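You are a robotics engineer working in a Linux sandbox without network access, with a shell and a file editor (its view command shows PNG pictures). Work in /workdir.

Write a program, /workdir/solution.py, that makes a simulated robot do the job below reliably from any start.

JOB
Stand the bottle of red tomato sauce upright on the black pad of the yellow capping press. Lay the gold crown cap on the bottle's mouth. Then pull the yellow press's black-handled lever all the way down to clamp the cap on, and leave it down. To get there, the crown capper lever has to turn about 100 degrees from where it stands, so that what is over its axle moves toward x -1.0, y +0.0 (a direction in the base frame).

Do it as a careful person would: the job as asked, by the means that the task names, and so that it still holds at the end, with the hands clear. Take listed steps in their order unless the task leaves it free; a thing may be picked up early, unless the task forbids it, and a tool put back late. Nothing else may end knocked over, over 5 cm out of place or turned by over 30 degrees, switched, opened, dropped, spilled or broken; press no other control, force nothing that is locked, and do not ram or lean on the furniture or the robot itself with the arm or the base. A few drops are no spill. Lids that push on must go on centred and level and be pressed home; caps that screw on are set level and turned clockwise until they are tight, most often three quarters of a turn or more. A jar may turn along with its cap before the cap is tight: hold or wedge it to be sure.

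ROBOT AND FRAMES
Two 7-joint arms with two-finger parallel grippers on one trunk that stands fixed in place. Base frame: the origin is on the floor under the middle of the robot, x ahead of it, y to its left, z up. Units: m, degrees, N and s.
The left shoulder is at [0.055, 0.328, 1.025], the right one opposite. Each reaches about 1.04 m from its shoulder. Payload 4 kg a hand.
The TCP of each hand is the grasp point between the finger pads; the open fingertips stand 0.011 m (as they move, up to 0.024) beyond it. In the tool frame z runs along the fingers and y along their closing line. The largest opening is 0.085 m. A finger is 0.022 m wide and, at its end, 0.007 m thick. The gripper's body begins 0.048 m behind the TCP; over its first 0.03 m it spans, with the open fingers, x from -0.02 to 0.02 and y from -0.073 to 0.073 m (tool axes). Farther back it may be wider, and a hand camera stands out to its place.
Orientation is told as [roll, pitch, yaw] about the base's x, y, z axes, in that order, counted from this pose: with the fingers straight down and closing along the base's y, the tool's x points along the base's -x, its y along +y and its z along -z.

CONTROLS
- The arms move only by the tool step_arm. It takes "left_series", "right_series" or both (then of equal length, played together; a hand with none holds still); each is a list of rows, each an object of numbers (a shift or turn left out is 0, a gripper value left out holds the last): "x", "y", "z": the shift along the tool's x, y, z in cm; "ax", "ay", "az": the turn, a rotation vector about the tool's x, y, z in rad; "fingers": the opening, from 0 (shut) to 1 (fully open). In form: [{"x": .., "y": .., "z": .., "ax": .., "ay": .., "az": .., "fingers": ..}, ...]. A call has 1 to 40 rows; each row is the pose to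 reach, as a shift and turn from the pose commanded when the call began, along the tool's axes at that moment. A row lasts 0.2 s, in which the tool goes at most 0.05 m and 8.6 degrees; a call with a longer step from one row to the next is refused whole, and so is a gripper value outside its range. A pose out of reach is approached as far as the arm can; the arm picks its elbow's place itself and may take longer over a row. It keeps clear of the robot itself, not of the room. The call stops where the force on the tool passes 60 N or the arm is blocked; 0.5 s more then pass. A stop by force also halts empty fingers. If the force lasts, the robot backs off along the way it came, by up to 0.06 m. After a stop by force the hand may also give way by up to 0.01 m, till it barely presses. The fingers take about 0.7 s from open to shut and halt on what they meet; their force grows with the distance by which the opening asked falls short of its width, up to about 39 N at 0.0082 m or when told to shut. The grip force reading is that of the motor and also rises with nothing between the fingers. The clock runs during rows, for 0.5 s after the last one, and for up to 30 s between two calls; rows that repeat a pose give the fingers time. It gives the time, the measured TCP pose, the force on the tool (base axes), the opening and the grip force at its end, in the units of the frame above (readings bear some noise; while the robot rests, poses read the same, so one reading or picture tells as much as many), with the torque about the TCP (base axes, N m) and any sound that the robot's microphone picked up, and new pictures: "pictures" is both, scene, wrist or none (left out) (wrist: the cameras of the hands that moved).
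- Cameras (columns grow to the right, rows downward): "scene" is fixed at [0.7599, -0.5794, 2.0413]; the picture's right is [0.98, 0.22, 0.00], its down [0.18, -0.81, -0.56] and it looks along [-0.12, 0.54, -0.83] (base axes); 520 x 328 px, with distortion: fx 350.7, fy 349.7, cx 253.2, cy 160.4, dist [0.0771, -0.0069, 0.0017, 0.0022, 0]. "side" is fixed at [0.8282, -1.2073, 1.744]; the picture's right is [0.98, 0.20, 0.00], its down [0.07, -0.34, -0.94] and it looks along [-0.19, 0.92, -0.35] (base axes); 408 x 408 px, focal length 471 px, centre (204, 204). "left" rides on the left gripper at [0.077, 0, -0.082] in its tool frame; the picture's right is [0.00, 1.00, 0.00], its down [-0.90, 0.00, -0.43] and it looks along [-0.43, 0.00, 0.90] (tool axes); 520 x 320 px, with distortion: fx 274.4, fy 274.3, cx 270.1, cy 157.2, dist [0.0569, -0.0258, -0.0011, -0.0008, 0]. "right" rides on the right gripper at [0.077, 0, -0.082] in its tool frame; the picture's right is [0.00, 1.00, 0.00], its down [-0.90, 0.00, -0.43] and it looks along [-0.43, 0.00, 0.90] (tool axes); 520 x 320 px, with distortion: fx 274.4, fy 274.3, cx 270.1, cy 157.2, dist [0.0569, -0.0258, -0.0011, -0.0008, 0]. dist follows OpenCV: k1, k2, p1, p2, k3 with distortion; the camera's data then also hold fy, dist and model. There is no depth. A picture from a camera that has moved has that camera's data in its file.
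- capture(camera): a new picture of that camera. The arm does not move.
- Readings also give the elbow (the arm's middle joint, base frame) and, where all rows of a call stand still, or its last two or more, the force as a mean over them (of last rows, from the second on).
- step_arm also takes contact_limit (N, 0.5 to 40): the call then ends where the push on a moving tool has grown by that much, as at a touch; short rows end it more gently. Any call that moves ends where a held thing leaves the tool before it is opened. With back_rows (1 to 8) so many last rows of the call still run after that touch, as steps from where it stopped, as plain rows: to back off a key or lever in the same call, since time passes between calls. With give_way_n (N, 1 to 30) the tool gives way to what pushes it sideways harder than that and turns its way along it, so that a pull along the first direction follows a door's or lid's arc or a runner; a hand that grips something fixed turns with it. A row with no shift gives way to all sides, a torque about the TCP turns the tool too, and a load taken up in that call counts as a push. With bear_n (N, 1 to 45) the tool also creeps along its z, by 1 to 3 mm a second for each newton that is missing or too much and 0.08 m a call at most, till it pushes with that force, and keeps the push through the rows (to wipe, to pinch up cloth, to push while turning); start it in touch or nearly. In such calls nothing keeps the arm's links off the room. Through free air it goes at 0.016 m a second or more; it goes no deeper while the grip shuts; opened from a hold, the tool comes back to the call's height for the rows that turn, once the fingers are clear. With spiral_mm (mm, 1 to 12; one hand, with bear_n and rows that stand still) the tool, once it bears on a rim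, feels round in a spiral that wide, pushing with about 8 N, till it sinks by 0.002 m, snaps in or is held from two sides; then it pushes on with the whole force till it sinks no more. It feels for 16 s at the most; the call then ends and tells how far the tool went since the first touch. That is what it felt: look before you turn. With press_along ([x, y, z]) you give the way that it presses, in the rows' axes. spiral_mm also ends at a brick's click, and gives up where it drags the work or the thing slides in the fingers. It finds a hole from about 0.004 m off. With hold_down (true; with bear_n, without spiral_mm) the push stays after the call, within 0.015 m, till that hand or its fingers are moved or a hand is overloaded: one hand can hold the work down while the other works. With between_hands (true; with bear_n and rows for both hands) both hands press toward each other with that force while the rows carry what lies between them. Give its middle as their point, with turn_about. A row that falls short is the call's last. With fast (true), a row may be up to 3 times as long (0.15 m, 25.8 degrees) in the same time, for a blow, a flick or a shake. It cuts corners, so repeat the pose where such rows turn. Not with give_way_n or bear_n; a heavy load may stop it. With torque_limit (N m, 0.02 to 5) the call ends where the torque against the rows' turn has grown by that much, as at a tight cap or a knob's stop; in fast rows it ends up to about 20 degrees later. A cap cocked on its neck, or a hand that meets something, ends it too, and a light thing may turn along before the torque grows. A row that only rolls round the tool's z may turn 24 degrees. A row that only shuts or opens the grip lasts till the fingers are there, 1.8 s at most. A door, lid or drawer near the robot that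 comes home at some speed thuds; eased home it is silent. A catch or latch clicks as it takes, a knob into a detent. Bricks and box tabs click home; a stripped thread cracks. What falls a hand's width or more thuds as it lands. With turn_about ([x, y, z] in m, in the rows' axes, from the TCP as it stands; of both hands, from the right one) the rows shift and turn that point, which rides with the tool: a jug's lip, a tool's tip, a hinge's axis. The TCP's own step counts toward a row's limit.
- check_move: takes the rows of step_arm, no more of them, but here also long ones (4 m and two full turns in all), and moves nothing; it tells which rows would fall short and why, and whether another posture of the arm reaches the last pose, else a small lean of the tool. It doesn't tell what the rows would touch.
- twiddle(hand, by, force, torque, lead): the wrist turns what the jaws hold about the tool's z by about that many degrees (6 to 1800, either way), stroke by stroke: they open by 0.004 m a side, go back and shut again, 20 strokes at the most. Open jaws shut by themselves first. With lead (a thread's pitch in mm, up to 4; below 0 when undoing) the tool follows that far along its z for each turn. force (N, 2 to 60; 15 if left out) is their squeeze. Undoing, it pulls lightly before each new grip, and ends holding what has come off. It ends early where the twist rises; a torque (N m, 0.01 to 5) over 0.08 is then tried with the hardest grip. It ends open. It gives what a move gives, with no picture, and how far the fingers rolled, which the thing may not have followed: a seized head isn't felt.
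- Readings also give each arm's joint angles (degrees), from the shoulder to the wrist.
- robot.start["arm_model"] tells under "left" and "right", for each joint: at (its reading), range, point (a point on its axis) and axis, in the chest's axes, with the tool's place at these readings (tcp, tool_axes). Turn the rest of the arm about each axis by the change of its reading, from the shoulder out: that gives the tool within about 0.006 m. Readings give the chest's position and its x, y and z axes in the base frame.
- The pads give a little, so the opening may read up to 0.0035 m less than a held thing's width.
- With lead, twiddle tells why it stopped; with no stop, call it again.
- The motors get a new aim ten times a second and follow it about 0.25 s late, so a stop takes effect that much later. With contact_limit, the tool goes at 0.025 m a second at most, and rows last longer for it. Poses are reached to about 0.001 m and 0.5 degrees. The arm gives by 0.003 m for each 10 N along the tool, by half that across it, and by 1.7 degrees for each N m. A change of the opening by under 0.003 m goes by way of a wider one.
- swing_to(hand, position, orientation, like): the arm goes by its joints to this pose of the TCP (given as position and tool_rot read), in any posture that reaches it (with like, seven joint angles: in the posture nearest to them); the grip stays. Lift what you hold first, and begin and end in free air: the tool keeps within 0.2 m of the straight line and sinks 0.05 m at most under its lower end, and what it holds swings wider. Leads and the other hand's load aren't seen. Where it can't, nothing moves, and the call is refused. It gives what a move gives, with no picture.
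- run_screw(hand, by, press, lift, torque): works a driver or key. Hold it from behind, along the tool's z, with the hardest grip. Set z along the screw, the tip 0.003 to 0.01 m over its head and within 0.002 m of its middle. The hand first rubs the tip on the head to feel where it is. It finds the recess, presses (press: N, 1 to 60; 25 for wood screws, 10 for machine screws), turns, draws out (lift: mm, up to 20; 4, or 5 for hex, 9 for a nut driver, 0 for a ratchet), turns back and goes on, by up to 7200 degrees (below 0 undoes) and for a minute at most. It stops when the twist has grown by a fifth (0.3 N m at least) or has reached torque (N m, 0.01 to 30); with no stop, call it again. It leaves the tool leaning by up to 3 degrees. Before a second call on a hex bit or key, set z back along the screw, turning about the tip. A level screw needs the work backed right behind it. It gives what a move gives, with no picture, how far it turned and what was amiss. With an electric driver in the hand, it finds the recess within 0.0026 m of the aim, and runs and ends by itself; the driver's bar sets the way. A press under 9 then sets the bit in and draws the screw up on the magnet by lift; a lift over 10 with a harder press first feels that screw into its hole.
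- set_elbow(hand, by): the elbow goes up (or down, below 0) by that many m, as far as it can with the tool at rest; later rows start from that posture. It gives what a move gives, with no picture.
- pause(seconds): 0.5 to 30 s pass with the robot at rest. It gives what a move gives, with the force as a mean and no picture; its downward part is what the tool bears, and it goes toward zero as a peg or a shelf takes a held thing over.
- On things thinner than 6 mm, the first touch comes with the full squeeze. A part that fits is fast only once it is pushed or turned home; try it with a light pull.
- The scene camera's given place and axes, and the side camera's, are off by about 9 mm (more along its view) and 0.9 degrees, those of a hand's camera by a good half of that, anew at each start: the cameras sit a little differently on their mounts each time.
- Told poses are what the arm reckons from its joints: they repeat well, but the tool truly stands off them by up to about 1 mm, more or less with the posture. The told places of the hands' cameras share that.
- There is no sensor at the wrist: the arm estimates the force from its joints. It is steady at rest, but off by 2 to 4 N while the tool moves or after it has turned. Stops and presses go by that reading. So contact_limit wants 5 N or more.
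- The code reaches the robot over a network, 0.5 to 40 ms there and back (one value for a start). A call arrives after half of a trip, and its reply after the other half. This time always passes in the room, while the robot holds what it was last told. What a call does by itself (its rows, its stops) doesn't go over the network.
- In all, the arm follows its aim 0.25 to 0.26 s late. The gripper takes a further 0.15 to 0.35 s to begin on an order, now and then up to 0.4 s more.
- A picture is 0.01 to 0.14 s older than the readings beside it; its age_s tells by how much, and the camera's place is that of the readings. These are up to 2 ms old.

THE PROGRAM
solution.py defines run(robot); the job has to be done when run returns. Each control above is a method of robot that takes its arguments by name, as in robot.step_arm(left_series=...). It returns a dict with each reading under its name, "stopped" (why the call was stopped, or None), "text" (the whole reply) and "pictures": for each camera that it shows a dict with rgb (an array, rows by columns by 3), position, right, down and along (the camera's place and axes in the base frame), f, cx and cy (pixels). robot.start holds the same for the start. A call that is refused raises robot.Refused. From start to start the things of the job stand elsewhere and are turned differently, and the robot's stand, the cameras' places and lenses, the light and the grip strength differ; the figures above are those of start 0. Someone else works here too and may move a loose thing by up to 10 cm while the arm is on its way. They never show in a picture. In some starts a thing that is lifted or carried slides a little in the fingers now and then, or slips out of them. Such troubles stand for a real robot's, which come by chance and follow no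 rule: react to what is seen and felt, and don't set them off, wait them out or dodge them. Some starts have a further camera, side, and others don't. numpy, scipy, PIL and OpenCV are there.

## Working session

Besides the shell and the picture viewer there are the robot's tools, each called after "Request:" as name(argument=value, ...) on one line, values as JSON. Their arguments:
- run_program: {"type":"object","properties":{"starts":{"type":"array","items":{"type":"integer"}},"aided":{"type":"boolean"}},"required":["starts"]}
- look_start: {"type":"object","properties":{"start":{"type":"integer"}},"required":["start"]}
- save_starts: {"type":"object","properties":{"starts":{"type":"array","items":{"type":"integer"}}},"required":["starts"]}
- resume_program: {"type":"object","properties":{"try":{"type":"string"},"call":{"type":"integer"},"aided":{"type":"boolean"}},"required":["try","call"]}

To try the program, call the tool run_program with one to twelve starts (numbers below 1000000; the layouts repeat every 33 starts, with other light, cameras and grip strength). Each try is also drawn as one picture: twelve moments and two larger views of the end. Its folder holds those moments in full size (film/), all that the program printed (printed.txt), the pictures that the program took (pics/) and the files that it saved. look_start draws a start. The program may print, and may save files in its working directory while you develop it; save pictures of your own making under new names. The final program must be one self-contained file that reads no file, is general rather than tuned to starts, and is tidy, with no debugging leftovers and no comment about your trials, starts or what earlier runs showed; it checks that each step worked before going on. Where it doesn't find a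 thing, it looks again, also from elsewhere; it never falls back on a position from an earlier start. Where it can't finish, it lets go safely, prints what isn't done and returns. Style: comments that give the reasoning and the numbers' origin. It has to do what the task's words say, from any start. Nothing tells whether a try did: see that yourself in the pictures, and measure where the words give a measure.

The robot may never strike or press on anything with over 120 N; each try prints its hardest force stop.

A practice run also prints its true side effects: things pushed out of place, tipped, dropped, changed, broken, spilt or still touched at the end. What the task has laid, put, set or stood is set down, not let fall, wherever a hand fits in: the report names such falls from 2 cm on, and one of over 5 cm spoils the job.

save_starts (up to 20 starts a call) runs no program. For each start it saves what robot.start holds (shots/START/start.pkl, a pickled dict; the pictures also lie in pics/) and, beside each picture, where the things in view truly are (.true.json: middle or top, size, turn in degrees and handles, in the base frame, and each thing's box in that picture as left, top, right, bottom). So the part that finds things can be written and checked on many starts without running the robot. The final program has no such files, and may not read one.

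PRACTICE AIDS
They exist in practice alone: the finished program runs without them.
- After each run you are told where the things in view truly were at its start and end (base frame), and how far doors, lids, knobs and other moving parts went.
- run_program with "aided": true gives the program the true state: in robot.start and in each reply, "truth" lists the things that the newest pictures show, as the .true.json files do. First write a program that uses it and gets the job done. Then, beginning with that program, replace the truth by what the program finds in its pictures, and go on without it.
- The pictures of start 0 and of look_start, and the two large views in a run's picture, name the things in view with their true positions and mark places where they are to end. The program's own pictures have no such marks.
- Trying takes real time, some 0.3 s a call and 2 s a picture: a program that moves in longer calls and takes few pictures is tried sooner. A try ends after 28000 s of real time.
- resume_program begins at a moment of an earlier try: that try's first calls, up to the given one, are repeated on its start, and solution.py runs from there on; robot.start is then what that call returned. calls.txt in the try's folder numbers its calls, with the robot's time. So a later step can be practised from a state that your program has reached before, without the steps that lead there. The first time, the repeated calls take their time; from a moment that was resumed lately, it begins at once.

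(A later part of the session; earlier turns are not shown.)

```bash
cd /workdir/dev; cat p4_fit.py p4b_things.py; cat c19.py
```

```text
def outline(view, cloud, spacing):
    """Points along the silhouette of a convex cloud, `spacing` pixels apart, and the
    outward direction of the silhouette in the picture at each."""
    flat = view.flat(cloud) * view.focal
    hull = cv2.convexHull(flat.astype(np.float32), returnPoints=False)[:, 0]
    hull = np.r_[hull, hull[0]]
    sides = np.diff(flat[hull], axis=0)
    lengths = np.linalg.norm(sides, axis=1) + 1e-9
    ends = np.r_[0.0, np.cumsum(lengths)]
    along = np.arange(0.0, ends[-1], spacing)
    side = np.searchsorted(ends, along, side="right") - 1
    share = ((along - ends[side]) / lengths[side])[:, None]
    points = cloud[hull[side]] * (1 - share) + cloud[hull[side + 1]] * share
    return points, sides[side][:, ::-1] * (1, -1) / lengths[side, None]


def edges_near(view, pixels, normals, inside, outside, reach):
    """Look along each normal for the edge that has the layer `inside` before it and
    `outside` behind it.  Gives its distance in pixels and whether it is a clear one."""
    steps = np.arange(-reach - 3, reach + 3.1, 0.5)
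    line = pixels[:, None] + steps[:, None] * normals[:, None]
    colour = view.read(view.rgb, line)
    slope = np.linalg.norm(colour[:, 2:] - colour[:, :-2], axis=2)
    gate = view.read(inside, line[:, :-12]) * view.read(outside, line[:, 12:])
    score = slope[:, 5:-5] * gate
    best, rows = score.argmax(1), np.arange(len(pixels))
    around = best[:, None] + 5 + np.arange(-4, 5)
    weight = slope[rows[:, None], around]
    weight = np.maximum(weight - 0.5 * weight.max(1, keepdims=True), 0) + 1e-6
    distance = (steps[1:-1][around] * weight).sum(1) / weight.sum(1)
    clear = (score[rows, best] > 7) & (gate[rows, best] > 0.5) & view.shows(line).all(1)
    return distance, clear


def press_edges(view, bench):
    """Find the outlines of both pads and both columns in a hand's picture.  Gives rows of
    (point in the bench frame, normal in the picture, edge's place along that normal),
    or None if the picture doesn't show them well.  The view is left aligned to them."""
    def column(y, top):
        return np.vstack([ring(COLUMN_R, z, 48, COLUMN_X, y) for z in (0.045, top)])

    parts = [(ring(PAD_R, PAD_TOP), view.dark, view.paint),
             (ring(0.040, PAD_TOP, y=CORKER_Y), view.dark, view.red),
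             (column(0.0, 0.35), view.yellow, 1 - view.yellow),
             (column(CORKER_Y, 0.29), view.red, 1 - view.red)]
    mount = np.zeros(6)
    for reach in (9, 5, 3, 2):
        found = []
        for cloud, inside, outside in parts:
            points, normals = outline(view, bench.to_base(cloud), 3.0)
            pixels = view.project(points)
            distance, clear = edges_near(view, pixels, normals, inside, outside, reach)
            # A column runs on into its foot and head, so only its sides are edges.
            clear &= np.abs(points[:, 2, None] - BENCH_Z - (0.045, 0.29, 0.35)).min(1) > 0.002
            found.append(np.c_[bench.to_bench(points), normals, (pixels * normals).sum(1) + distance][clear])
        edges = np.vstack(found)
        if sum(len(part) >= 6 for part in found) < 3:
            return None
        mount = least_squares(lambda m: np.r_[edge_errors(view, edges, bench, m), m / 0.03], mount,
                              loss="soft_l1", f_scale=0.4, x_scale=0.001).x
    close = np.abs(edge_errors(view, edges, bench, mount)) < 0.8
    return edges[close] if close.sum() > 80 and close.mean() > 0.6 else None


def edge_errors(view, edges, bench, mount):
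    view.place(mount)
    return (view.project(bench.to_base(edges[:, :3])) * edges[:, 3:5]).sum(1) - edges[:, 5]


def fit_press(sightings, bench):
    """The bench and the camera's mount that explain all (view, edges) of one hand at once.
    The mount's error turns with the hand and the bench's doesn't, which tells them apart."""
    def errors(x):
        rows = [edge_errors(view, edges, Bench(*x[:3]), x[3:]) for view, edges in sightings]
        return np.concatenate(rows + [0.3 * x[3:] / MOUNT_SPREAD])

    x = least_squares(errors, np.r_[bench.pose_xy, np.zeros(6)], loss="soft_l1", f_scale=0.4,
                      x_scale=np.r_[0.001, 0.001, 0.2, np.full(6, 0.001)]).x
    return Bench(*x[:3]), x[3:]


# ------------------------------------------------------------------ the bottle and the cap
def standing(places):
    """Places (bench frame) at the height of what lies under them: bench or base plate."""
    places = np.array(places, float) * (1, 1, 0)
    places[..., 2] = np.where(block_distance(places, BASE_PLATES) <= 0, PAD_TOP, 0.0)
    return places


def bench_grid(step):
    xs, ys = np.arange(-0.19, 0.37, step), np.arange(-0.88, 0.57, step)
    return standing(lattice(xs, ys, 0.0)).reshape(len(xs), len(ys), 3)


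def in_sight(eye, points, blocks):
    """Whether no block lies between the eye and each point (bench frame)."""
    share = np.linspace(0.0, 1.0, 40)[:, None, None] ** 1.5
    return block_distance(points + share * (eye - points), blocks).min(0) > 0.002


def around(place, reach, step):
    offsets = np.arange(-reach, reach + step / 2, step)
    return place + lattice(offsets, offsets, 0.0)


def facing(view, places):
    """For each place (base frame), rows of axes: toward the camera, across, up."""
    toward = unit((view.position - places) * (1, 1, 0))
    return np.stack([toward, np.cross(UP, toward), np.broadcast_to(UP, toward.shape)], -2)


def near_side(radius, z, count, kept):
    """Of a ring of `count` points in such axes, those that lie toward the camera."""
    return np.roll(ring(radius, z, count), kept // 2, 0)[:kept]


def spot_wine(views, bench):
    """The places that the first wine bottle may have: its foot and the two beside it are
    dark and far less warm in colour than the wood before them."""
    xs, ys, _ = (np.arange(low, high, 0.005) for low, high in WINE_CORNER.T)
    firsts, match = lattice(xs, ys, 0.0), 0.0
    feet = bench.to_base(firsts[:, None] + lattice(0.0, WINE_PITCH * np.arange(3), 0.0))
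    for view in views:
        pixels = view.project(bench.to_base(bench_grid(0.02)))
        wood = np.median(view.read(view.warmth, pixels[view.shows(pixels)]))
        green = ramp(view.warmth, wood - 0.06, wood - 0.16) * ramp(view.bright, 150, 110)
        glass, before = (feet[..., None, :] + near_side(radius, z, 16, 5) @ facing(view, feet)
                         for radius, z in ((WINE_R - 0.003, 0.012), (WINE_R + 0.009, 0.0)))
        match = match + np.maximum(view.share(green, glass) - view.share(green, before, 1.0), 0).mean(1)
    return firsts[match > 0.85 * match.max()] if match.max() > 1.0 else WINE_CORNER


def bottle_match(view, feet):
    """How well the colours fit the bottle at these feet (base frame); 1 at best."""
    def share(layer, points, unseen):
        return view.share(layer, feet[:, None] + points @ axes, unseen)

    axes = facing(view, feet)
    body = np.vstack([lattice(0.0, (-0.018, 0.0, 0.018), (0.025, 0.06, 0.1, 0.13)),
                      lattice(0.02, (-0.01, 0.01), 0.016), lattice(0.0, (-0.01, 0.01), 0.15)])
    beside = np.vstack([lattice(0.0, (-0.038, 0.038), (0.02, 0.07, 0.13)),
                        lattice(0.04, (-0.012, 0.012), 0.0), lattice(0.0, (-0.012, 0.012), 0.2)])
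    neck = lattice(0.0, 0.0, (0.19, 0.2, 0.21))
    return ((share(view.sauce, body, 0.3) - share(view.sauce, beside, 0.0))
            * (0.8 + 0.2 * share(ramp(view.tint, 0.02, 0.08), neck, 0.5)))


def spot_bottle(view, bench):
    """(match, foot in the bench frame) of the best place on the whole bench."""
    feet = bench_grid(0.005).reshape(-1, 3)
    match = bottle_match(view, bench.to_base(feet))
    best = np.flatnonzero(match > match.max() - 0.04)
    best = best[np.linalg.norm(feet[best] - feet[np.argmax(match)], axis=1) < 0.06]
    foot = feet[best].mean(0)
    # The thick glass of the foot hides sauce, so the colours fit best 0.01 m too far off.
    return match.max(), standing(foot + 0.01 * unit((bench.to_bench(view.position) - foot) * (1, 1, 0)))


def fit_bottle(view, bench, near):
    """(match of outline and colours, foot in the bench frame) for the best place about there.
    For low views only: seen from above, the glass mirrors too much."""
    sauce = np.vstack([ring(r, z) for r, z in SAUCE_PROFILE])
    foot = bench.to_base(near)
    shifts = lattice(np.arange(-0.04, 0.041, 0.004), np.arange(-0.016, 0.017, 0.001), 0.0) @ facing(view, foot)
    points, normals = outline(view, foot + sauce, 4.0)
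    pixels = view.project(points + shifts[:, None])
    step = view.read(view.tint, pixels + 2.5 * normals) - view.read(view.tint, pixels - 2.5 * normals)
    foot = foot + shifts[np.argmax((np.clip(step, 0, 0.1) * view.shows(pixels)).mean(1))]
    inside, outside = ramp(view.tint, -0.02, -0.07), ramp(view.tint, -0.07, -0.02)
    for reach in (3, 2, 1.5):
        foot[2] = BENCH_Z + standing(bench.to_bench(foot))[2]
        points, normals = outline(view, foot + sauce, 2.0)
        shift, fitting = pull_to_edges(view, points, normals, inside, outside, reach, (0.01, 0.01, 0.0003))
        foot = foot + shift
    return (fitting + bottle_match(view, foot[None])[0]) / 2, standing(bench.to_bench(foot))


def pull_to_edges(view, points, normals, inside, outside, reach, spread):
    """The shift that lays points (base frame) on the picture's edges, held back by how far
    it is expected to go along each axis; and the share of the points that then fit."""
    pixels = view.project(points)
    distance, clear = edges_near(view, pixels, normals, inside, outside, reach)
    if clear.sum() < 10:
        return np.zeros(3), 0.0

    def errors(shift):
        return (((view.project(points + shift) - pixels) * normals).sum(1) - distance)[clear]

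    shift = least_squares(lambda s: np.r_[errors(s), s / spread], np.zeros(3), loss="cauchy",
                          f_scale=0.7, x_scale=0.001).x
    return shift, (np.abs(errors(shift)) < 1.0).sum() / max(view.shows(pixels, 6).sum(), 0.5 * len(points))


def cap_edges(view, places, flipped):
    """The cap's visible edges at these places (base frame), with their normals in the picture:
    the upper rim, the near half of the lower one and the two sloping sides."""
    lower, upper = (CAP_TOP_R, CAP_R) if flipped else (CAP_R, CAP_TOP_R)
    sides = [np.linspace((0, side * lower, 0), (0, side * upper, CAP_H), 6) for side in (-1, 1)]
    curves = [ring(upper, CAP_H, 32), near_side(lower, 0.0, 40, 19)] + sides
    points = [places[:, None] + curve @ facing(view, places) for curve in curves]
    tangents = np.concatenate([unit(np.gradient(view.project(p), axis=1) + 1e-9) for p in points], 1)
    return np.concatenate(points, 1), tangents[..., ::-1] * (1, -1)


def cap_skirt(view, places):
    """Points along the cap's near side, which is gold; its top mirrors whatever is behind."""
    return places[:, None] + near_side(0.0143, CAP_H / 2, 24, 9) @ facing(view, places)


def cap_gold(view, places):
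    return view.share(view.yellow, cap_skirt(view, places))


def mere_paint(view, places):
    """What to take off a match that has yellow all round it and no metal's shine on its
    skirt: shadows and edges on the press's plate fit a cap's outline by half."""
    shine = view.read(np.log(view.bright + 15), view.project(cap_skirt(view, places))).std(1)
    return 0.25 * view.share(view.yellow, places[:, None] + ring(0.026, 0.0, 12)) * ramp(shine, 0.25, 0.12)


def cap_match(view, places, flipped, blur):
    """How well the picture's edges fit the cap at these places; 1 at best."""
    def contrast(offset):
        a, b = view.read(colour, pixels + offset), view.read(colour, pixels - offset)
        return np.linalg.norm(a - b, axis=-1)

    colour = cv2.GaussianBlur(np.log(view.rgb + 15), (0, 0), blur)
    points, normals = cap_edges(view, places, flipped)
    pixels = view.project(points)
    edge = contrast(1.3 * blur * normals) - contrast(1.3 * blur * normals[..., ::-1] * (1, -1))
    return (np.tanh(edge / 0.12) * view.shows(pixels)).mean(1) * (0.5 + 0.5 * cap_gold(view, places))


def fit_cap(view, bench, near, flipped=False, reach=0.014):
    """(match, middle of the cap's underside in the bench frame) for the best fit about there."""
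    place = bench.to_base(near)
    pixel = np.linalg.norm(place - view.position) / view.focal[0]       # metres
    for reach, step, rises in ((reach, 0.002, (0.0,)), (0.004, 0.001, (-0.002, -0.001, 0.0, 0.001, 0.002))):
        places = np.vstack([around(place + rise * UP, reach, step) for rise in rises])
        match = cap_match(view, places, flipped, max(0.6 * step / pixel, 0.8))
        place = places[np.argmax(match - 10 * np.abs(places[:, 2] - place[2]))]
    rough, anywhere = place, np.ones_like(view.tint)
    for reach in (2, 1):
        points, normals = cap_edges(view, place[None], flipped)
        place = place + pull_to_edges(view, points[0], normals[0], anywhere, anywhere, reach, (0.005, 0.005, 0.001))[0]
    # Before yellow paint the edges can lead astray, which shows in an unlikely height.
    if abs(bench.to_bench(place)[2] - near[2]) > 0.0035:
        place = rough
    return (cap_match(view, place[None], flipped, 1.0) - mere_paint(view, place[None]))[0], bench.to_bench(place)


def cap_spots(view, bench, blocks):
    """(match, place in the bench frame) for the likeliest places on the whole bench.  Gold in
    line with a block is brass or paint, and the yellow plate's bolts look like small caps."""
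    grid = bench_grid(0.004)
    places = grid.reshape(-1, 3)
    tried = np.flatnonzero(cap_gold(view, bench.to_base(places)) > 0.4)
    tried = tried[block_distance(places[tried] + 0.002 * UP, BOLTS + blocks) > CAP_R - 0.005]
    tried = tried[in_sight(bench.to_bench(view.position), places[tried] + CAP_H * UP, blocks)]
    if not len(tried):
        return []
    spots = bench.to_base(places[tried])
    blur = 0.002 * view.focal[0] / np.median(np.linalg.norm(spots - view.position, axis=1))
    match = np.zeros(len(places))
    match[tried] = cap_match(view, spots, False, max(blur, 0.8)) - mere_paint(view, spots)
    match = match.reshape(grid.shape[:2])
    return [(match[i, j], grid[i, j]) for i, j in peaks(match, 7, 3) if match[i, j] > 0.2]


from c18 import *
def finger_edges(pics,mount,tip=0.011,half=0.011,gap=0.0425):
    v=toolview(dict(pics[0],rgb=np.median([p['rgb'] for p in pics],0)),mount)
    dark=ramp(v.bright,75,55);lines=[]
    for s in(-1,1): lines+=[(lattice(-half,s*gap,np.linspace(-0.02,0.005,14)),s),(lattice(np.linspace(-0.006,0.006,10),s*gap,tip),s)]
    m=mount.copy()
    for reach in(6,3,2):
        v.place(m);E=[]
        for pts,s in lines:
            px=v.project(pts);t=unit(px[-1]-px[0]);n=np.array([t[1],-t[0]]);n=n*np.sign(-s*n[0]);n=np.tile(n,(len(px),1))
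            d,c=edges_near(v,px,n,dark,1-dark,reach);E.append(np.c_[pts,n,(px*n).sum(1)+d][c])
        E=np.vstack(E)
        m=least_squares(lambda x:np.r_[ferr(v,E,x),(x-mount)/np.repeat([0.003,0.002],3)],m,loss='soft_l1',f_scale=0.4,x_scale=0.001).x
    return v,E,m
def ferr(v,E,m):
    v.place(m);return (v.project(E[:,:3])*E[:,3:5]).sum(1)-E[:,5]
def fit3(S,bench,F,wf):
    def errors(x):
        rows=[edge_errors(view,edges,Bench(*x[:3]),x[3:]) for view,edges in S]
        return np.concatenate(rows+[0.3*x[3:]/MOUNT_SPREAD,wf*ferr(*F,x[3:])])
    x=least_squares(errors,np.r_[bench.pose_xy,np.zeros(6)],loss='soft_l1',f_scale=0.4,x_scale=np.r_[0.001,0.001,0.2,np.full(6,0.001)]).x
    return Bench(*x[:3]),x[3:]
if __name__=='__main__':
  R=[]
  for run in sorted(os.listdir('../runs')):
    if run[:3] not in('016','019','020'): continue
    D=load(run);TB=tbench(D)
    for cam in('left','right'):
        P=[p for p in D['pics'] if 'calibrate' in p['tag'] and p['cam']==cam]
        if len(P)<3: continue
        S=[]
        for p in P:
            v,_=tview(dict(p,mount=None));mt,pose=polish_press(v,TB);e=press_edges(v,Bench(*pose))
            if e is not None: S.append((v,e))
        B,m=fit_press(S,Bench(*TB));v,E,m2=finger_edges([p['pic'] for p in P],m)
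        r=ferr(v,E,m2)
        print(run,cam[0],len(S),'bench',(B.pose_xy-TB)*(1e3,1e3,1),'dm',(m2-m)[:3]*1e3,np.degrees(m2-m)[3:],'z %.1f'%(m2[2]*1e3),len(E),'rms %.2f'%r.std())
        R.append((run,cam,S,B,m,(v,E),m2,TB,[p for p in D['pics'] if p['cam']==cam and 'calibrate' not in p['tag'] and 'look_at' not in p['tag']]))
  for r in R:
    for v,e in r[2]+[r[5]]:
        for k in('rgb','bright','tint','warmth','yellow','red','dark','paint','sauce'): delattr(v,k)
  pickle.dump([[[(v.__dict__,e) for v,e in r[2]],r[0],r[1],r[3].pose_xy,r[4],(r[5][0].__dict__,r[5][1]),r[6],r[7],r[8]] for r in R],open('fdata.pkl','wb'))
  print(np.mean([(r[6]-r[4])[:3] for r in R],0)*1e3,np.std([(r[6]-r[4])[:3] for r in R],0)*1e3,np.mean([r[6] for r in R],0)*1e3,np.std([r[6] for r in R],0)*1e3)
```

```bash
cd /workdir/dev; cat p2_arm.py p5_ways.py
```

```text
# ------------------------------------------------------------------ one arm
class Arm:
    """Plans and makes one arm's moves.  The robot keeps clear of itself only, so
    every move is first checked here against the room."""

    def __init__(self, robot, name, room):
        start = robot.start
        self.robot, self.name, self.room = robot, name, room
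        self.chain = Chain(start["arm_model"][name], start["chest position"], start["chest axes"])
        self.shoulder = self.chain.points[1]
        self.other = None
        self.mount = None                  # correction of the camera's told place
        self.bench = None                  # the bench as this arm's camera and joints find it
        self.sightings = []                # the pictures of the press that both come from
        self.exact = False                 # whether some of them are from near
        self.random = np.random.default_rng(0)
        self.note(start)
        self.aim = self.pose
        self.home = self.q
        self.resting = self.body()
        self.opening = self.width

    def note(self, reply):
        def reading(key):
            return np.array(reply[f"{self.name}_{key}"], float)
        R = Rotation.from_euler("xyz", reading("tool_rot"), degrees=True).as_matrix() @ TOOL_DOWN
        self.pose = (reading("position"), R)
        self.q = np.radians(reading("joint angles"))
        self.width = float(reading("grip_width"))
        self.force = reading("contact_force")
        self.stopped = reply.get("stopped")

    # ---- clearances
    def hand_clearance(self, p, R, blocks, opening):
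        balls = np.vstack([hand_balls(opening), pad_balls(opening)])
        centres = p[..., None, :] + balls[:, :3] @ R.swapaxes(-1, -2)
        return (block_distance(self.room.bench.to_bench(centres), blocks) - balls[:, 3]).min(-1)

    def hand_gap(self, stations, blocks, opening):
        """The hand's least clearance on the straight moves between these stations."""
        poses = list(stations[:1]) + through(stations, 0.02, 8.0)
        p, R = (np.array([pose[j] for pose in poses]) for j in (0, 1))
        return self.hand_clearance(p, R, blocks, opening).min()

    def body(self):
        """This arm where it rests while the other one works, as blocks in the base frame."""
        p, R, points, _ = self.chain.forward(self.home[None])
        centres, radii = arm_balls(points)
        balls = list(zip(centres[0], radii))
        balls += [(p[0] + R[0] @ (0.015, 0, z), 0.08) for z in (-0.03, -0.12)]
        return [block(x, y, (z - 0.85 * r, z + 0.85 * r), r) for (x, y, z), r in balls] + self.foot()

    def foot(self):
        x, y, _ = self.chain.points[0]
        return [block(x, y, (0.7, self.shoulder[2] + 0.05), 0.055)]

    def clearances(self, q, groups, hand=True):
        """A row for each posture: how far the arm stays from each group of blocks and,
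        last, from the robot itself."""
        p, R, points, _ = self.chain.forward(q)
        centres, radii = arm_balls(points)
        columns = [(block_distance(self.room.bench.to_bench(centres), blocks) - radii).min(1)
                   for blocks in groups]
        if hand:
            columns = [np.minimum(column, self.hand_clearance(p, R, blocks, self.opening))
                       for column, blocks in zip(columns, groups)]
        ends = p[:, None] + np.array([(0, 0, -0.03), (0.02, 0, -0.12)]) @ R.swapaxes(1, 2)
        centres, radii = np.concatenate([centres, ends], 1), np.r_[radii, 0.07, 0.08]
        robot = (block_distance(centres, TRUNK + self.other.resting) - radii).min(1)
        own = (block_distance(centres[:, 7:], self.foot()) - radii[7:]).min(1)
        gaps = np.linalg.norm(centres[:, 11:, None] - centres[:, None, :4], axis=-1)
        folded = (gaps - radii[11:, None] - radii[:4]).min((1, 2))
        return np.stack(columns + [np.minimum.reduce([robot - 0.01, own, folded])], 1)

    # ---- planning
    def follow(self, q, ways, blocks):
        """Predict how the arm follows each way (equally many poses) from its posture q.
        Gives the last postures and a merit: 0 is barely possible, 1 is comfortable."""
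        merit = np.ones(len(q))
        for k in range(len(ways[0])):
            live = np.flatnonzero(merit > 0)
            if not len(live):
                break
            p, R = (np.array([ways[i][k][j] for i in live]) for j in (0, 1))
            moved, miss = self.chain.solve(q[live], p, R, 4, damping=0.003)
            jump = np.degrees(np.abs(moved - q[live]).max(1))
            bend = np.degrees(moved[:, 3])
            terms = [(self.chain.slack(moved) - 4) / 14,
                     (self.clearances(moved, [blocks], hand=False).min(1) - 0.012) / 0.04,
                     (bend - 14) / 20,                      # a stretched arm is soft and jerky
                     (32 - jump) / 16, np.where(miss < 0.001, 1.0, -1.0)]
            merit[live] = np.minimum(merit[live], np.minimum.reduce(terms))
            q = q.copy()
            q[live] = moved
        return q, merit

    def postures(self, poses, tries):
        """Several postures for each pose: (index of the pose, posture)."""
        index = np.repeat(np.arange(len(poses)), tries)
        p, R = (np.array([pose[j] for pose in poses])[index] for j in (0, 1))
        seeds = np.where(self.random.random((len(index), 1)) < 0.5, self.q, self.home)
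        seeds = seeds + self.random.normal(size=seeds.shape) * (1.1, 0.5, 1.1, 0.3, 1.1, 0.6, 1.1)
        seeds[::tries] = self.q
        seeds = np.clip(seeds, self.chain.low + 0.2, self.chain.high - 0.2)
        q, _ = self.chain.solve(seeds, p, R, 22, damping=0.04, centring=0.25)
        q, miss = self.chain.solve(q, p, R, 3, damping=0.003)
        return index[miss < 0.0005], q[miss < 0.0005]

    def reaches(self, poses):
        """A quick first test, by the wrist's distance from the shoulder (the two long
        links measure 0.421 and 0.314; the wrist lies 0.3095 behind the TCP)."""
        span = np.linalg.norm([p - 0.3095 * R[:, 2] - self.shoulder for p, R in poses], axis=1)
        return span.max() < 0.73 and span.min() > 0.25

    def choose(self, ways, blocks, bonus, tries):
        """(score, way's index, first posture) for the ways that this arm can follow."""
        index, q = self.postures([way[0] for way in ways], tries)
        if not len(index):
            return []
        _, merit = self.follow(q, [ways[i] for i in index], blocks)
        elbow = self.chain.forward(q)[2][:, 3, 2] - self.shoulder[2]
        travel = np.linalg.norm(q - self.q, axis=1)
        score = merit - 0.1 * travel + 0.5 * np.minimum(elbow - 0.15, 0) + np.asarray(bonus)[index]
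        return [(score[i], index[i], q[i]) for i in np.flatnonzero(merit > 0)]

    def route(self, goal, blocks, zone, haste, margin=0.02):
        """Postures to pass on a clear way from the present one to `goal`, or None.  `zone`
        is where something only may be: the way can begin or end in it, but leaves it by
        `haste` m a radian.  Two random trees grow toward each other; then corners are cut."""
        ends = np.array([self.q, goal])
        groups = [blocks, zone]
        end_clearance = self.clearances(ends, groups)
        gain = np.array([0.04, haste, 0.04])       # m of clearance for each radian of the way

        def clear_share(a, b):
            count = int(np.abs(b - a).max() / 0.035) + 2
            share = np.linspace(0, 1, count)
            q = a + share[:, None] * (b - a)
            # Near either end the way may be as tight as that end is itself.
            away = np.linalg.norm(q[:, None] - ends, axis=2, keepdims=True)
            need = np.minimum(margin, (end_clearance - 0.002 + gain * away).min(1))
            bad = np.flatnonzero((self.clearances(q, groups) < need).any(1))
            return 1.0 if not len(bad) else share[max(bad[0] - 2, 0)]

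        if clear_share(*ends) == 1.0:
            return [goal]
        trees = [[(ends[0], None)], [(ends[1], None)]]

        def grow(tree, target):
            i = int(np.argmin([np.linalg.norm(q - target) for q, _ in tree]))
            share = clear_share(tree[i][0], target)
            if share > 0:
                tree.append((tree[i][0] + share * (target - tree[i][0]), i))
            return share

        def trace(tree):
            chain, i = [], len(tree) - 1
            while i is not None:
                chain.append(tree[i][0])
                i = tree[i][1]
            return chain

        for k in range(500):
            sample = ends[0] + self.random.random() * (ends[1] - ends[0])
            sample = sample + self.random.normal(size=7) * (0.35 + k / 400)
            sample = np.clip(sample, self.chain.low + 0.1, self.chain.high - 0.1)
            a, b = trees[k % 2], trees[1 - k % 2]
            if grow(a, sample) > 0 and grow(b, a[-1][0]) == 1.0:
                chain = trace(trees[0])[::-1] + trace(trees[1])[1:]
                short, i = [], 0
                while i < len(chain) - 1:
                    i = next((j for j in range(len(chain) - 1, i + 1, -1)
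                              if clear_share(chain[i], chain[j]) == 1.0), i + 1)
                    short.append(chain[i])
                return short
        return None

    # ---- moving
    def swing(self, goal, blocks, zone):
        """Go to a posture through open air.  Each swing_to is kept short, so that it
        stays on the checked way and in the posture meant."""
        stations = self.route(goal, blocks, zone, 0.12) or self.route(goal, blocks, zone, 0.02)
        if stations is None:
            return False
        for station in stations:
            start = self.q
            for count in range(int(np.abs(station - start).max() / 1.2) + 1, 30):
                q = start + np.linspace(0, 1, 2 * count + 1)[:, None] * (station - start)
                p = self.chain.forward(q)[0]
                if np.linalg.norm(p[1::2] - (p[:-1:2] + p[2::2]) / 2, axis=1).max() < 0.035:
                    break
            for posture in q[2::2]:
                p, R, _, _ = self.chain.forward(posture[None])
                with warnings.catch_warnings():
                    warnings.simplefilter("ignore")     # level fingers: roll and yaw merge
                    angles = Rotation.from_matrix(R[0] @ TOOL_DOWN).as_euler("xyz", degrees=True)
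                try:
                    self.note(self.robot.swing_to(
                        hand=self.name, position=p[0].tolist(), orientation=angles.tolist(),
                        like=np.degrees(posture).tolist()))
                except self.robot.Refused:
                    return False
                self.aim = (p[0], R[0])
                if self.stopped or np.abs(self.q - posture).max() > 0.3:
                    self.aim = self.pose
                    return False
        return True

    def play(self, poses, opening=None, **options):
        """Move the tool through poses, one a row.  False if the robot stopped early."""
        if opening is not None:
            self.opening = opening
        for first in range(0, len(poses), 40):
            (p0, R0), rows = self.aim, []
            for p, R in poses[first:first + 40]:
                values = np.r_[100 * R0.T @ (p - p0), Rotation.from_matrix(R0.T @ R).as_rotvec()]
                rows.append(dict(zip(("x", "y", "z", "ax", "ay", "az"), values.tolist())))
                if opening is not None:
                    rows[-1]["fingers"] = float(np.clip(opening / MAX_OPENING, 0, 1))
            self.note(self.robot.step_arm(**{f"{self.name}_series": rows}, **options))
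            self.aim = (p, R)
            if self.stopped or np.linalg.norm(self.pose[0] - p) > 0.02:
                self.aim = self.pose
                return False
        return True

    def go(self, *stations, step=0.03, degrees=6.0, **options):
        return self.play(through([self.aim, *stations], step, degrees), **options)

    def shift(self, offset, step=0.03, **options):
        return self.go((self.aim[0] + offset, self.aim[1]), step=step, **options)

    def grip(self, opening):
        self.play([self.aim] * 2, opening=opening)

    def rest_force(self):
        """The force on the tool as a mean at rest, which is steadier than one reading."""
        self.note(self.robot.pause(seconds=0.5))
        return self.force

    def look(self):
        """A picture from the hand.  Its place is reckoned from the TCP's reading, so that
        what is measured in it and the moves made on that share the reading's error."""
        picture = self.robot.capture(camera=self.name)["pictures"][self.name]
        p, R = self.pose
        ahead = turn([0.0, -np.radians(CAMERA_LEAN), 0.0])
        return View(dict(picture, position=p + R @ CAMERA_AT, right=R[:, 1], down=-R @ ahead[:, 0],
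                         along=R @ ahead[:, 2]), self.mount)

# ------------------------------------------------------------------ ways of the hand
# Each function lists the ways in which a step could be done, as (preference, stations):
# poses of the TCP that are joined by straight moves.  Places are in the bench frame.
ON_PAD = np.array([0.0, 0.0, PAD_TOP])
BOTTLE_GRIP = np.array([0.0, 0.0, 0.005])    # tool frame: where the bottle's axis crosses the pads
BOTTLE_HOLD = 0.100       # height of that grip, just over the bottle's centre of mass
BOTTLE_CARRY = 0.025      # its foot over the bench, so that a slip is a short one
BOTTLE_STEP = 0.020       # more, to cross the base plate, whose bolts stand 0.016 high
CAP_GRIP = np.array([0.011, 0.0, fingertip(2 * CAP_R)])      # the pads' lowest corner
CAP_OPENING = 0.044
CAP_CARRY = 0.026
HANDLE_GRIP = np.array([0.0, 0.0, 0.006])
HANDLE_OPENING = 0.07
LEVER_PULLED = 85.0       # so far the lever runs free; the bell meets the cap some 12 degrees later


def view_ways(bench, target, azimuths, slants, distances, rolls=(0,)):
    return [(0.0, [bench.pose(*viewing(target, azimuth, slant, distance, roll))])
            for azimuth in azimuths for slant in slants for distance in distances for roll in rolls]


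def shows_cap(eye, cap):
    """Whether a camera there sees a cap whole, from the foot of its near side up."""
    foot = cap + CAP_R * unit((eye - cap) * (1, 1, 0)) + 0.003 * UP
    return in_sight(eye, foot[None], BASE_PLATES + BOLTS + FURNITURE)[0]


def shut_corner(roll):
    """The lowest corner of the shut fingertips, with the camera underneath (0) or on top."""
    return np.array([0.011 if roll == 0 else -0.011, 0.0, fingertip(0.0)])


def gate_for(foot):
    """The spot beside the base plate from which the bottle is brought onto the pad: on
    the shortest way that passes the column and all else."""
    def off_plate(points):
        return block_distance(points * (1, 1, 0), BASE_PLATES[:1]) - BOTTLE_R

    if off_plate(foot[None])[0] < 0.016:
        return foot * (1, 1, 0)
    gates = lattice(np.arange(-0.14, 0.17, 0.005), np.arange(-0.13, 0.13, 0.005), 0.0)
    gates = gates[np.abs(off_plate(gates) - 0.016) < 0.003]
    share = np.linspace(0.1, 1, 12)[:, None, None]
    before = block_distance(foot + share * (gates - foot) + 0.005 * UP, FURNITURE + BASE_PLATES)
    after = block_distance(share * gates + 0.05 * UP, FURNITURE)
    clearance = np.minimum(before, after).min(0) - BOTTLE_R
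    length = np.linalg.norm(gates - foot, axis=1) + np.linalg.norm(gates, axis=1)
    return gates[np.argmax(20 * np.minimum(clearance, 0.013) - length)]


def bottle_ways(bench, foot):
    """Stations: far look, near look, grip, lifted, at the gate, raised there, over the
    pad, set down, away.  The fingers are nearly level and hold the body."""
    gate, hold = gate_for(foot), BOTTLE_HOLD * UP
    low = hold + BOTTLE_CARRY * UP
    high = low + (BOTTLE_STEP if foot[2] == 0 else 0.0) * UP
    ways = []
    for tilt in (62, 70, 77):       # steeper meets the palm; flatter, the camera meets the plate
        for take in range(-105, 106, 15):
            for put in range(-45, 61, 15):
                if abs(take - put) > (75 if foot[2] == 0 else 0):
                    continue
                R, S = leaning(take, tilt), leaning(put, tilt)
                share = np.linalg.norm(gate) / (np.linalg.norm(gate) + np.linalg.norm(gate - foot) + 1e-9)
                M = leaning(put + share * (take - put), tilt)
                for back, rise in ((0.16, 0.03), (0.12, 0.07)):
                    stations = [(foot + hold - back * level(take) + rise * UP, R),
                                (foot + hold - 0.08 * level(take) + 0.015 * UP, R),
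                                (foot + hold, R), (foot * (1, 1, 0) + low, R), (gate + low, M),
                                (gate + high, M), (high, S), (ON_PAD + hold, S),
                                (ON_PAD + hold - 0.12 * level(put) + 0.02 * UP, S)]
                    liking = -0.002 * (abs(take - put) + abs(put)) - 0.01 * abs(tilt - 70) - 5 * rise
                    ways.append((liking, [bench.pose(p, T, BOTTLE_GRIP) for p, T in stations]))
    return ways


def cap_taking(cap, take):
    """(preference, stations: far look, near look, grip, lifted) for the pads' lowest corner.
    Only at 45 degrees or flatter does the hand fit under the bell, and only so steep does
    its camera stay off the bench."""
    R = leaning(take, 45)
    points = [cap + 0.10 * UP - 0.04 * level(take), cap + 0.035 * UP, cap + 0.0003 * UP,
              np.r_[cap[:2], max(CAP_CARRY, cap[2] + 0.012)]]
    hidden = sum(not shows_cap(p + R @ (CAMERA_AT - CAP_GRIP), cap) for p in points[:2])
    return -0.4 * hidden, [(p, R) for p in points]


def cap_ways(bench, cap, mouth):
    """Stations: those of taking it, by way of, beside the bottle, risen, over the mouth.
    The cap travels low, so that a slip is a short one, and rises last."""
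    ways = []
    for take in range(-100, 121, 10):
        seeing, taking = cap_taking(cap, take)
        lifted, R = taking[-1]
        for put in range(-45, 61, 15):
            if abs(take - put) > 90:
                continue
            S = leaning(put, 45)
            beside = np.r_[mouth[:2], lifted[2]] - 0.11 * level(put)
            vias = [((lifted + beside) / 2, leaning((take + put) / 2, 45))]
            vias += [(lifted - back * level(take), R) for back in (0.1, 0.22)]
            for k, via in enumerate(vias):
                stations = taking + [via, (beside, S), (np.r_[beside[:2], mouth[2] + 0.012], S),
                                     (mouth + 0.008 * UP, S)]
                if via[0][0] > -0.17:       # not out over the bench's edge
                    # From 30 degrees aside, the gold cap shows clear of the yellow column.
                    liking = seeing - 0.002 * abs(take - put) - 0.01 * abs(abs(put) - 35) - 0.1 * k
                    ways.append((liking, [bench.pose(p, T, CAP_GRIP) for p, T in stations]))
    return ways


def cap_turning_ways(bench, cap):
    """Stations: those of taking it, risen, at the bench's front, rolled by halves, lowered,
    away.  Taken at 45 degrees and let go at 78 with the hand rolled over, a cap has turned
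    by 123 degrees and tips the rest of the way.  So flat a hand needs the bench's edge."""
    ways = []
    for take in range(-100, 121, 20):
        seeing, taking = cap_taking(cap, take)
        risen = np.r_[cap[:2], 0.06]
        for y in (-0.3, -0.2, CORKER_Y / 2, 0.38):
            spot = np.array([-0.125, y, 0.06])
            for put in (-25, 0, 25):
                S, flat = leaning(put, 45), leaning(put, 78) @ turn_z(180)
                for side in (-1, 1):
                    stations = taking + [(risen, taking[-1][1]), (spot, S), (spot, S @ turn_z(90 * side)),
                                         (spot, S @ turn_z(180)), (spot * (1, 1, 0.4), flat), (spot, flat)]
                    liking = seeing - 0.002 * abs(take - put) - np.linalg.norm(spot - risen)
                    ways.append((liking, [bench.pose(p, T, CAP_GRIP) for p, T in stations]))
    return ways


def cap_sliding_ways(bench, cap, blocks):
    """Stations: look, fingertips on the cap, at the stroke's end, away.  A short stroke
    with the shut fingers brings a cap out of a corner and toward the bench's front."""
    front = np.array([-0.12, CORKER_Y / 2, 0.0])
    share = np.linspace(0, 1, 8)[:, None]
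    strokes = []
    for direction in range(0, 360, 10):
        for length in (0.04, 0.07):
            end = cap + length * level(direction)
            room = block_distance(cap + share * (end - cap) + 0.003 * UP, blocks) - CAP_R
            if room.min() > min(room[0], 0.004) - 0.001 and end[0] > -0.15:
                strokes.append((1.5 * min(room[-1], 0.04) - np.linalg.norm(end - front), end))
    ways = []
    for gain, end in sorted(strokes, key=lambda stroke: -stroke[0])[:12]:
        lead = 0.003 * unit(end - cap)       # the fingertips creep ahead on the cap
        top = (CAP_H + 0.002) * UP
        for azimuth in range(-90, 91, 6):
            for tilt, roll in ((45, 0), (33, 0), (42, 180), (58, 180)):
                R = leaning(azimuth, tilt) @ turn_z(roll)
                points = [cap + 0.06 * UP, cap - lead + top, end + top, end + 0.06 * UP]
                ways.append((10 * gain, [bench.pose(p, R, shut_corner(roll)) for p in points]))
    return ways


class Pull:
    """A way to hold the lever's handle through its swing.  The fingers point toward
    `azimuth`, their tilt goes from the first of `tilts` to the second, and they close
    square to the handle, which turns between the pads as it comes down."""

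    def __init__(self, bench, azimuth, tilts, side):
        self.bench, self.azimuth, self.tilts, self.side = bench, azimuth, tilts, side

    def pose(self, angle, back=0.0):
        along = lever_direction(angle)
        fingers = leaning(self.azimuth, np.interp(angle, (0, LEVER_PULLED), self.tilts))[:, 2]
        closing = unit(np.cross(along, fingers)) if self.azimuth else np.array([0.0, 1.0, 0.0])
        closing = self.side * closing
        R = np.array([np.cross(closing, fingers), closing, fingers]).T
        return self.bench.pose(LEVER_PIVOT + HANDLE_AT * along - back * fingers, R, HANDLE_GRIP)

    def stations(self, start):
        arc = [self.pose(angle) for angle in np.linspace(start, LEVER_PULLED, 8)]
        return [self.pose(start, 0.08)] + arc + [self.pose(LEVER_PULLED, 0.08)]


class Push:
    """A way to press the handle down from above with the shut fingertips.  Clamping takes
    about 24 N there, which is more than a grip holds for sure by friction."""

    def __init__(self, bench, azimuth, tilt, roll):
        self.bench, self.corner = bench, shut_corner(roll)
        self.R = leaning(azimuth, tilt) @ turn_z(roll)

    def pose(self, angle):
        top = LEVER_PIVOT + HANDLE_AT * lever_direction(angle) + HANDLE_R * lever_direction(angle - 90)
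        return self.bench.pose(top, self.R, self.corner)

    def stations(self, start):
        return [self.pose(angle) for angle in np.linspace(start - 14, LEVER_DOWN + 8, 7)]

    def angle(self, pose):
        """The lever's angle when the fingertips, at this pose of the hand, lie on the handle."""
        x, _, z = self.bench.to_bench(pose[0] + pose[1] @ self.corner) - LEVER_PIVOT
        return LEVER_LEAN + np.degrees(np.arctan2(-x, z) + np.arcsin(HANDLE_R / np.hypot(x, z)))
```

```bash
cd /workdir/dev; sed -n 1,290p p6_job.py
```

```text
# ------------------------------------------------------------------ the job
class Job:
    def __init__(self, robot):
        self.robot = robot
        self.arms = [Arm(robot, name, self) for name in ("left", "right")]
        self.arms[0].other, self.arms[1].other = self.arms[::-1]
        self.working = None       # the one arm that is away from its resting posture
        self.bench = None
        self.doubt = 0.05         # how far off the bench may be: so much by a fixed camera
        self.apparent = {}        # the bench as each fixed camera sees it
        self.press_views = []     # pictures of the bench from the hands' calibration
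        self.wine = wine_blocks(WINE_CORNER)
        self.bottle = None        # middle of its foot in the bench frame, while that is known
        self.cap = None           # the same for the cap
        self.flipped = False      # whether the cap lies upside down
        self.lost_at = None       # where the thing that is missing was last
        self.lever = 0.0          # degrees pulled
        self.done = 0             # how many of the three steps
        self.random = np.random.default_rng(0)

    # ---- getting an arm to the work
    def room(self, bottle=True, lever=True):
        blocks = BASE_PLATES + BOLTS + FURNITURE + self.wine + lever * lever_blocks(self.lever)
        blocks = grown(blocks, self.doubt)
        if bottle:
            blocks += ANY_BOTTLE if self.bottle is None else bottle_blocks(self.bottle)
        return blocks

    def rank(self, ways, blocks, opening, arms, gap):
        """(score, arm, way's index, first posture), best first, for the ways on which
        the hand stays `gap` clear of the blocks and which an arm can follow."""
        ranking, gaps = [], {}
        for arm in arms:
            bonus = {}
            for i, (liking, stations) in enumerate(ways):
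                if arm.reaches(stations):
                    if i not in gaps:
                        gaps[i] = arm.hand_gap(stations, blocks, opening)
                    if gaps[i] > gap:
                        bonus[i] = liking + 50 * min(gaps[i] - gap - 0.012, 0)
            order = sorted(bonus, key=bonus.get, reverse=True)
            found = []
            for first in range(0, len(order), 60):
                batch = order[first:first + 60]
                legs = [list(zip(ways[i][1], ways[i][1][1:])) for i in batch]
                counts = np.max([[steps_between(a, b, 0.06, 12.0) for a, b in leg] for leg in legs], 0)
                tracks = [ways[i][1][:1] + [pose for (a, b), count in zip(leg, counts)
                                            for pose in between(a, b, count)]
                          for i, leg in zip(batch, legs)]
                chosen = arm.choose(tracks, BENCH_TOP + blocks, [bonus[i] for i in batch], 14)
                found += [(score + 0.4 * (arm is self.working), arm, batch[k], q) for score, k, q in chosen]
                if len(found) >= 40:
                    break
            ranking += found
        return sorted(ranking, key=lambda entry: -entry[0])

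    def swing(self, arm, posture):
        """Through open air, if possible wide of the bottle, which may have been moved."""
        if self.working not in (None, arm) and not self.park():
            return False
        self.working = arm
        if self.bottle is None:
            self.rise(arm)
            return arm.swing(posture, BENCH_TOP + self.room(bottle=False), ANY_BOTTLE)
        return any(arm.swing(posture, BENCH_TOP + self.room(), bottle_blocks(self.bottle, spare))
                   for spare in ((0.0,) if self.done else (0.1, 0.0)))

    def rise(self, arm):
        """With the bottle out of sight, a low hand first goes back the way it points, and up."""
        p, R = arm.aim
        if arm.hand_clearance(p, R, ANY_BOTTLE, arm.opening) > 0:
            return
        blocks = self.room(bottle=False)
        for back in (0.1, 0.03, 0.2):
            behind = p - back * level(heading(R[:, 2]))
            stations = [arm.aim, (behind, R), (np.r_[behind[:2], BENCH_Z + 0.34], R)]
            if (arm.hand_gap(stations, blocks, arm.opening) > 0
                    and arm.follow(arm.q[None], [through(stations, 0.05, 10)], blocks)[1][0] > 0):
                arm.go(*stations[1:])
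                return

    def park(self):
        if self.working and self.swing(self.working, self.working.home):
            self.working = None
        return self.working is None

    def begin(self, ways, blocks, opening, arms, gap):
        """Bring an arm to the first station of the best way: (arm, way's index), or None."""
        ranking = self.rank(ways, blocks, opening, arms, gap)
        for _, arm, index, posture in ranking[:1] + ranking[1::max(1, len(ranking) // 6)]:
            if opening < arm.opening - 0.002:       # the station is clear only for a hand so narrow
                arm.grip(opening)
            if self.swing(arm, posture) and arm.go(ways[index][1][0], opening=opening):
                return arm, index
        return None

    def begin_work(self, ways_for, blocks, opening, gap):
        """As begin, with the arm's camera calibrated first.  `ways_for` lists the ways on a
        given bench.  Gives (arm, way's index, its stations), or None."""
        ranking = self.rank(ways_for(self.bench), blocks, opening, self.arms, gap)
        for arm in dict.fromkeys(entry[1] for entry in ranking):
            if self.calibrate(arm):
                self.bench = arm.bench
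                ways = ways_for(self.bench)
                begun = self.begin(ways, blocks, opening, [arm], gap)
                if begun:
                    return arm, begun[1], ways[begun[1]][1]
        return None

    # ---- the press
    def find_press(self):
        """A fixed camera tells roughly where the press is; a hand's camera then measures it."""
        pictures = self.robot.start["pictures"]
        seen = {name: spot_press(View(pictures[name])) for name in ("scene", "side") if name in pictures}
        self.apparent = {name: Bench(*pose) for name, (match, pose) in seen.items() if match > PRESS_SURE}
        sightings, spare_arms = list(seen.values()), list(self.arms)
        while not any(match > PRESS_SURE for match, _ in sightings):
            if not spare_arms:
                raise GiveUp("the yellow press is not to be seen")
            sightings += [spot_press(view) for view in self.look_around(spare_arms.pop())]
        self.bench = Bench(*max(sightings, key=lambda sighting: sighting[0])[1])
        arms = sorted(self.arms, key=lambda arm: np.linalg.norm(arm.shoulder - self.bench.origin))
        if not any(self.calibrate(arm) for arm in arms):
            raise GiveUp("no hand gets a good look at the press")

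    @staticmethod
    def look_around(arm):
        """Pictures ahead and to either side from over the hand's resting place, which is
        all the room that is known to be free."""
        home, views = arm.aim, []
        for azimuth in (-60, 0, 60):
            arm.go((home[0] + 0.1 * UP, leaning(azimuth, 15)), contact_limit=15)
            views.append(arm.look())
        arm.go(home)
        return views

    def calibrate(self, arm):
        """Look at the press in four well different orientations of the hand, which gives
        both the bench and the way that this hand's camera sits on its mount.  The arm's own
        error of some 0.3 degrees counts with the distance, so the hand looks once more from
        near when the bottle is found and it may go low."""
        near = self.bottle is not None and self.done < 2
        if arm.exact or (arm.bench and not near):
            return True
        target = np.array([0.0, 0.08, 0.03])       # between the pads of press and corker
        blocks = self.room() + (bottle_blocks(self.bottle, 0.03) if near and not self.done else [])
        used, wanted = [], len(arm.sightings) + 4
        for _ in range(7):
            if self.press_views:
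                ways = view_ways(self.bench, target, range(-60, 61, 20), (32, 45, 58),
                                 (0.25, 0.31, 0.38, 0.46) if near else (0.44, 0.52), (0, 90, 180, 270))
            else:
                ways = view_ways(self.bench, target, range(-45, 61, 15), (38, 48), (0.56, 0.62))
            ways = [(min([angle_between(R, S) for S in used] + [80]) / 50
                     - 3 * np.linalg.norm(p - self.bench.origin), [(p, R)]) for _, [(p, R)] in ways]
            if not self.begin(ways, blocks, MAX_OPENING, [arm], 0.03):
                break
            used.append(arm.pose[1])
            view = arm.look()
            match, pose = polish_press(view, self.bench.pose_xy)
            if match < 0.7 and not self.press_views:
                match, pose = spot_press(view)
            edges = press_edges(view, Bench(*pose))
            if edges is None:
                continue
            arm.sightings.append((view, edges))
            self.press_views.append(view)
            if self.doubt:
                self.bench = fit_press(arm.sightings, Bench(*pose))[0]
                self.doubt = 0.012 if len(self.press_views) < 2 else 0.0
                blocks = self.room()
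            if len(arm.sightings) == wanted:
                break
        if len(arm.sightings) < 2:
            return False
        arm.bench, arm.mount = fit_press(arm.sightings, self.bench)
        self.bench, arm.exact = arm.bench, near
        self.wine = wine_blocks(spot_wine(self.press_views, self.bench))
        return True

    # ---- finding the loose things
    def search(self, name, spots, see, height, distance):
        """Look from near at one likely place after the other: where the thing was last, where
        the pictures at hand seem to show it, then all along the bench; then all once more, from
        other sides.  `spots` lists (match, place) in a picture, `see` says if a look found it."""
        last = [] if self.lost_at is None else [self.lost_at]
        for _ in range(2):
            views = [(View(self.robot.capture(camera=camera)["pictures"][camera]), bench)
                     for camera, bench in self.apparent.items()]
            if not last:
                views += [(view, self.bench) for view in self.press_views[:4]]
            leads = [lead for view, bench in views for lead in spots(view, bench) if lead[0] > 0.3]
            votes = [sum(match ** 2 for match, other in leads if np.linalg.norm(other - place) < 0.02)
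                     for _, place in leads]
            targets = last + [leads[i][1] for i in np.argsort(votes)[::-1][:10]]
            targets += list(lattice((-0.08, 0.18), (0.13, -0.17, 0.4, -0.45), 0.0)) + [np.array([-0.1, -0.7, 0.0])]
            looked = []
            for target in targets:
                if all(np.linalg.norm(target - old) > 0.05 for old in looked):
                    looked.append(target)
                    view = self.look_at(target + height * UP, distance)
                    if view and see(view, target):
                        self.lost_at = None
                        return
            self.park()
        raise GiveUp(f"the {name} is not to be found on the bench")

    def look_at(self, target, distance, slants=(25, 40, 55, 70)):
        """A hand's picture of that place with nothing in between, from a side drawn by lot."""
        blocks = BASE_PLATES + FURNITURE + self.wine
        blocks += bottle_blocks(self.bottle - 0.004 * UP) if self.done else []
        sights = [(azimuth, slant, far, roll) for azimuth in range(-90, 91, 15) for slant in slants
                  for far in (distance, 1.25 * distance) for roll in (0, 180)
                  if in_sight(target - far * leaning(azimuth, slant)[:, 2], target[None], blocks)[0]]
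        likings = [0.5 * self.random.random() - abs(slant - 45) / 60 - 2 * far - roll / 900
                   for _, slant, far, roll in sights]
        begun = self.begin_work(lambda bench: [(liking, [bench.pose(*viewing(target, *sight))])
                                               for liking, sight in zip(likings, sights)],
                                self.room(), MAX_OPENING, 0.02)
        return begun and begun[0].look()

    def search_bottle(self):
        def see(view, _):
            match, foot = spot_bottle(view, self.bench)
            self.bottle = foot if match > BOTTLE_SURE else None
            return self.bottle is not None

        self.search("bottle", lambda view, bench: [spot_bottle(view, bench)], see, 0.08, 0.45)

    def measure_bottle(self, view, near):
        """Find the bottle in a low view: about there, or wherever it has been moved."""
        fits = [fit_bottle(view, self.bench, place) for place in (near, spot_bottle(view, self.bench)[1])]
        match, foot = max(fits, key=lambda fit: fit[0])
        self.bottle, self.lost_at = (foot, None) if match > BOTTLE_FITS else (None, near)
        return self.bottle

    def cap_spots(self, view, bench):
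        return cap_spots(view, bench, FURNITURE + bottle_blocks(self.bottle))

    def search_cap(self):
        self.search("cap", self.cap_spots, lambda view, near: self.measure_cap(view, near) is not None,
                    CAP_H, 0.24)

    def measure_cap(self, view, near):
        """Find the cap in a view from near: about there, or wherever else it lies."""
        def best_of(places):
            fits = [(*fit_cap(view, self.bench, place, flipped), flipped)
                    for place in places for flipped in (False, True)]
            eye = self.bench.to_bench(view.position)
            fits = [(match - 0.05 * flipped, place, flipped) for match, place, flipped in fits
                    if np.linalg.norm(place - eye) < 0.36 and block_distance(place[None], BOLTS)[0] > 0.009]
            return max(fits, key=lambda fit: fit[0], default=(0.0, None, False))

        match, place, flipped = best_of([near])
        if match < CAP_SURE:
            match, place, flipped = best_of([place for _, place in self.cap_spots(view, self.bench)])
        if match < CAP_SURE:
            self.cap, self.lost_at = None, near
        else:
            # What the cap lies on gives its height better than the picture does.
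            self.cap = standing(place) if place[2] < 0.1 else np.r_[place[:2], self.mouth()[2]]
            self.flipped, self.lost_at = flipped, None
        return self.cap

    def approach(self, arm, stations, place, measure, blocks):
        """Close in on a thing from the first station to the last, and measure it anew at each
        before that, for it may be moved meanwhile.  Gives how far it is from `place` (base
        axes); or None, after backing out, if the way doesn't suit where it is now."""
        shift = np.zeros(3)
        for k in range(len(stations) - 1):
            seen = measure(arm.look(), place + shift @ self.bench.R)
            if seen is not None and np.linalg.norm(seen - place) < 0.012:
                new = self.bench.R @ (seen - place)
                ahead = [(p + new, R) for p, R in stations[k + 1:]]
                if arm.hand_gap(ahead, blocks, arm.opening) > 0 and arm.go(ahead[0], step=0.012):
                    shift = new
                    continue
            arm.go(*[(p + shift, R) for p, R in stations[k::-1]])
            return None
        return shift

    # ---- step 1: the bottle
    def stand_bottle(self):
        """Till the bottle is seen on the pad's middle.  The press clamps one that is up to
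        0.005 m off, so later tries settle for less than the first."""
        measured = False
        for attempt in range(8):
            if self.bottle is None:
```

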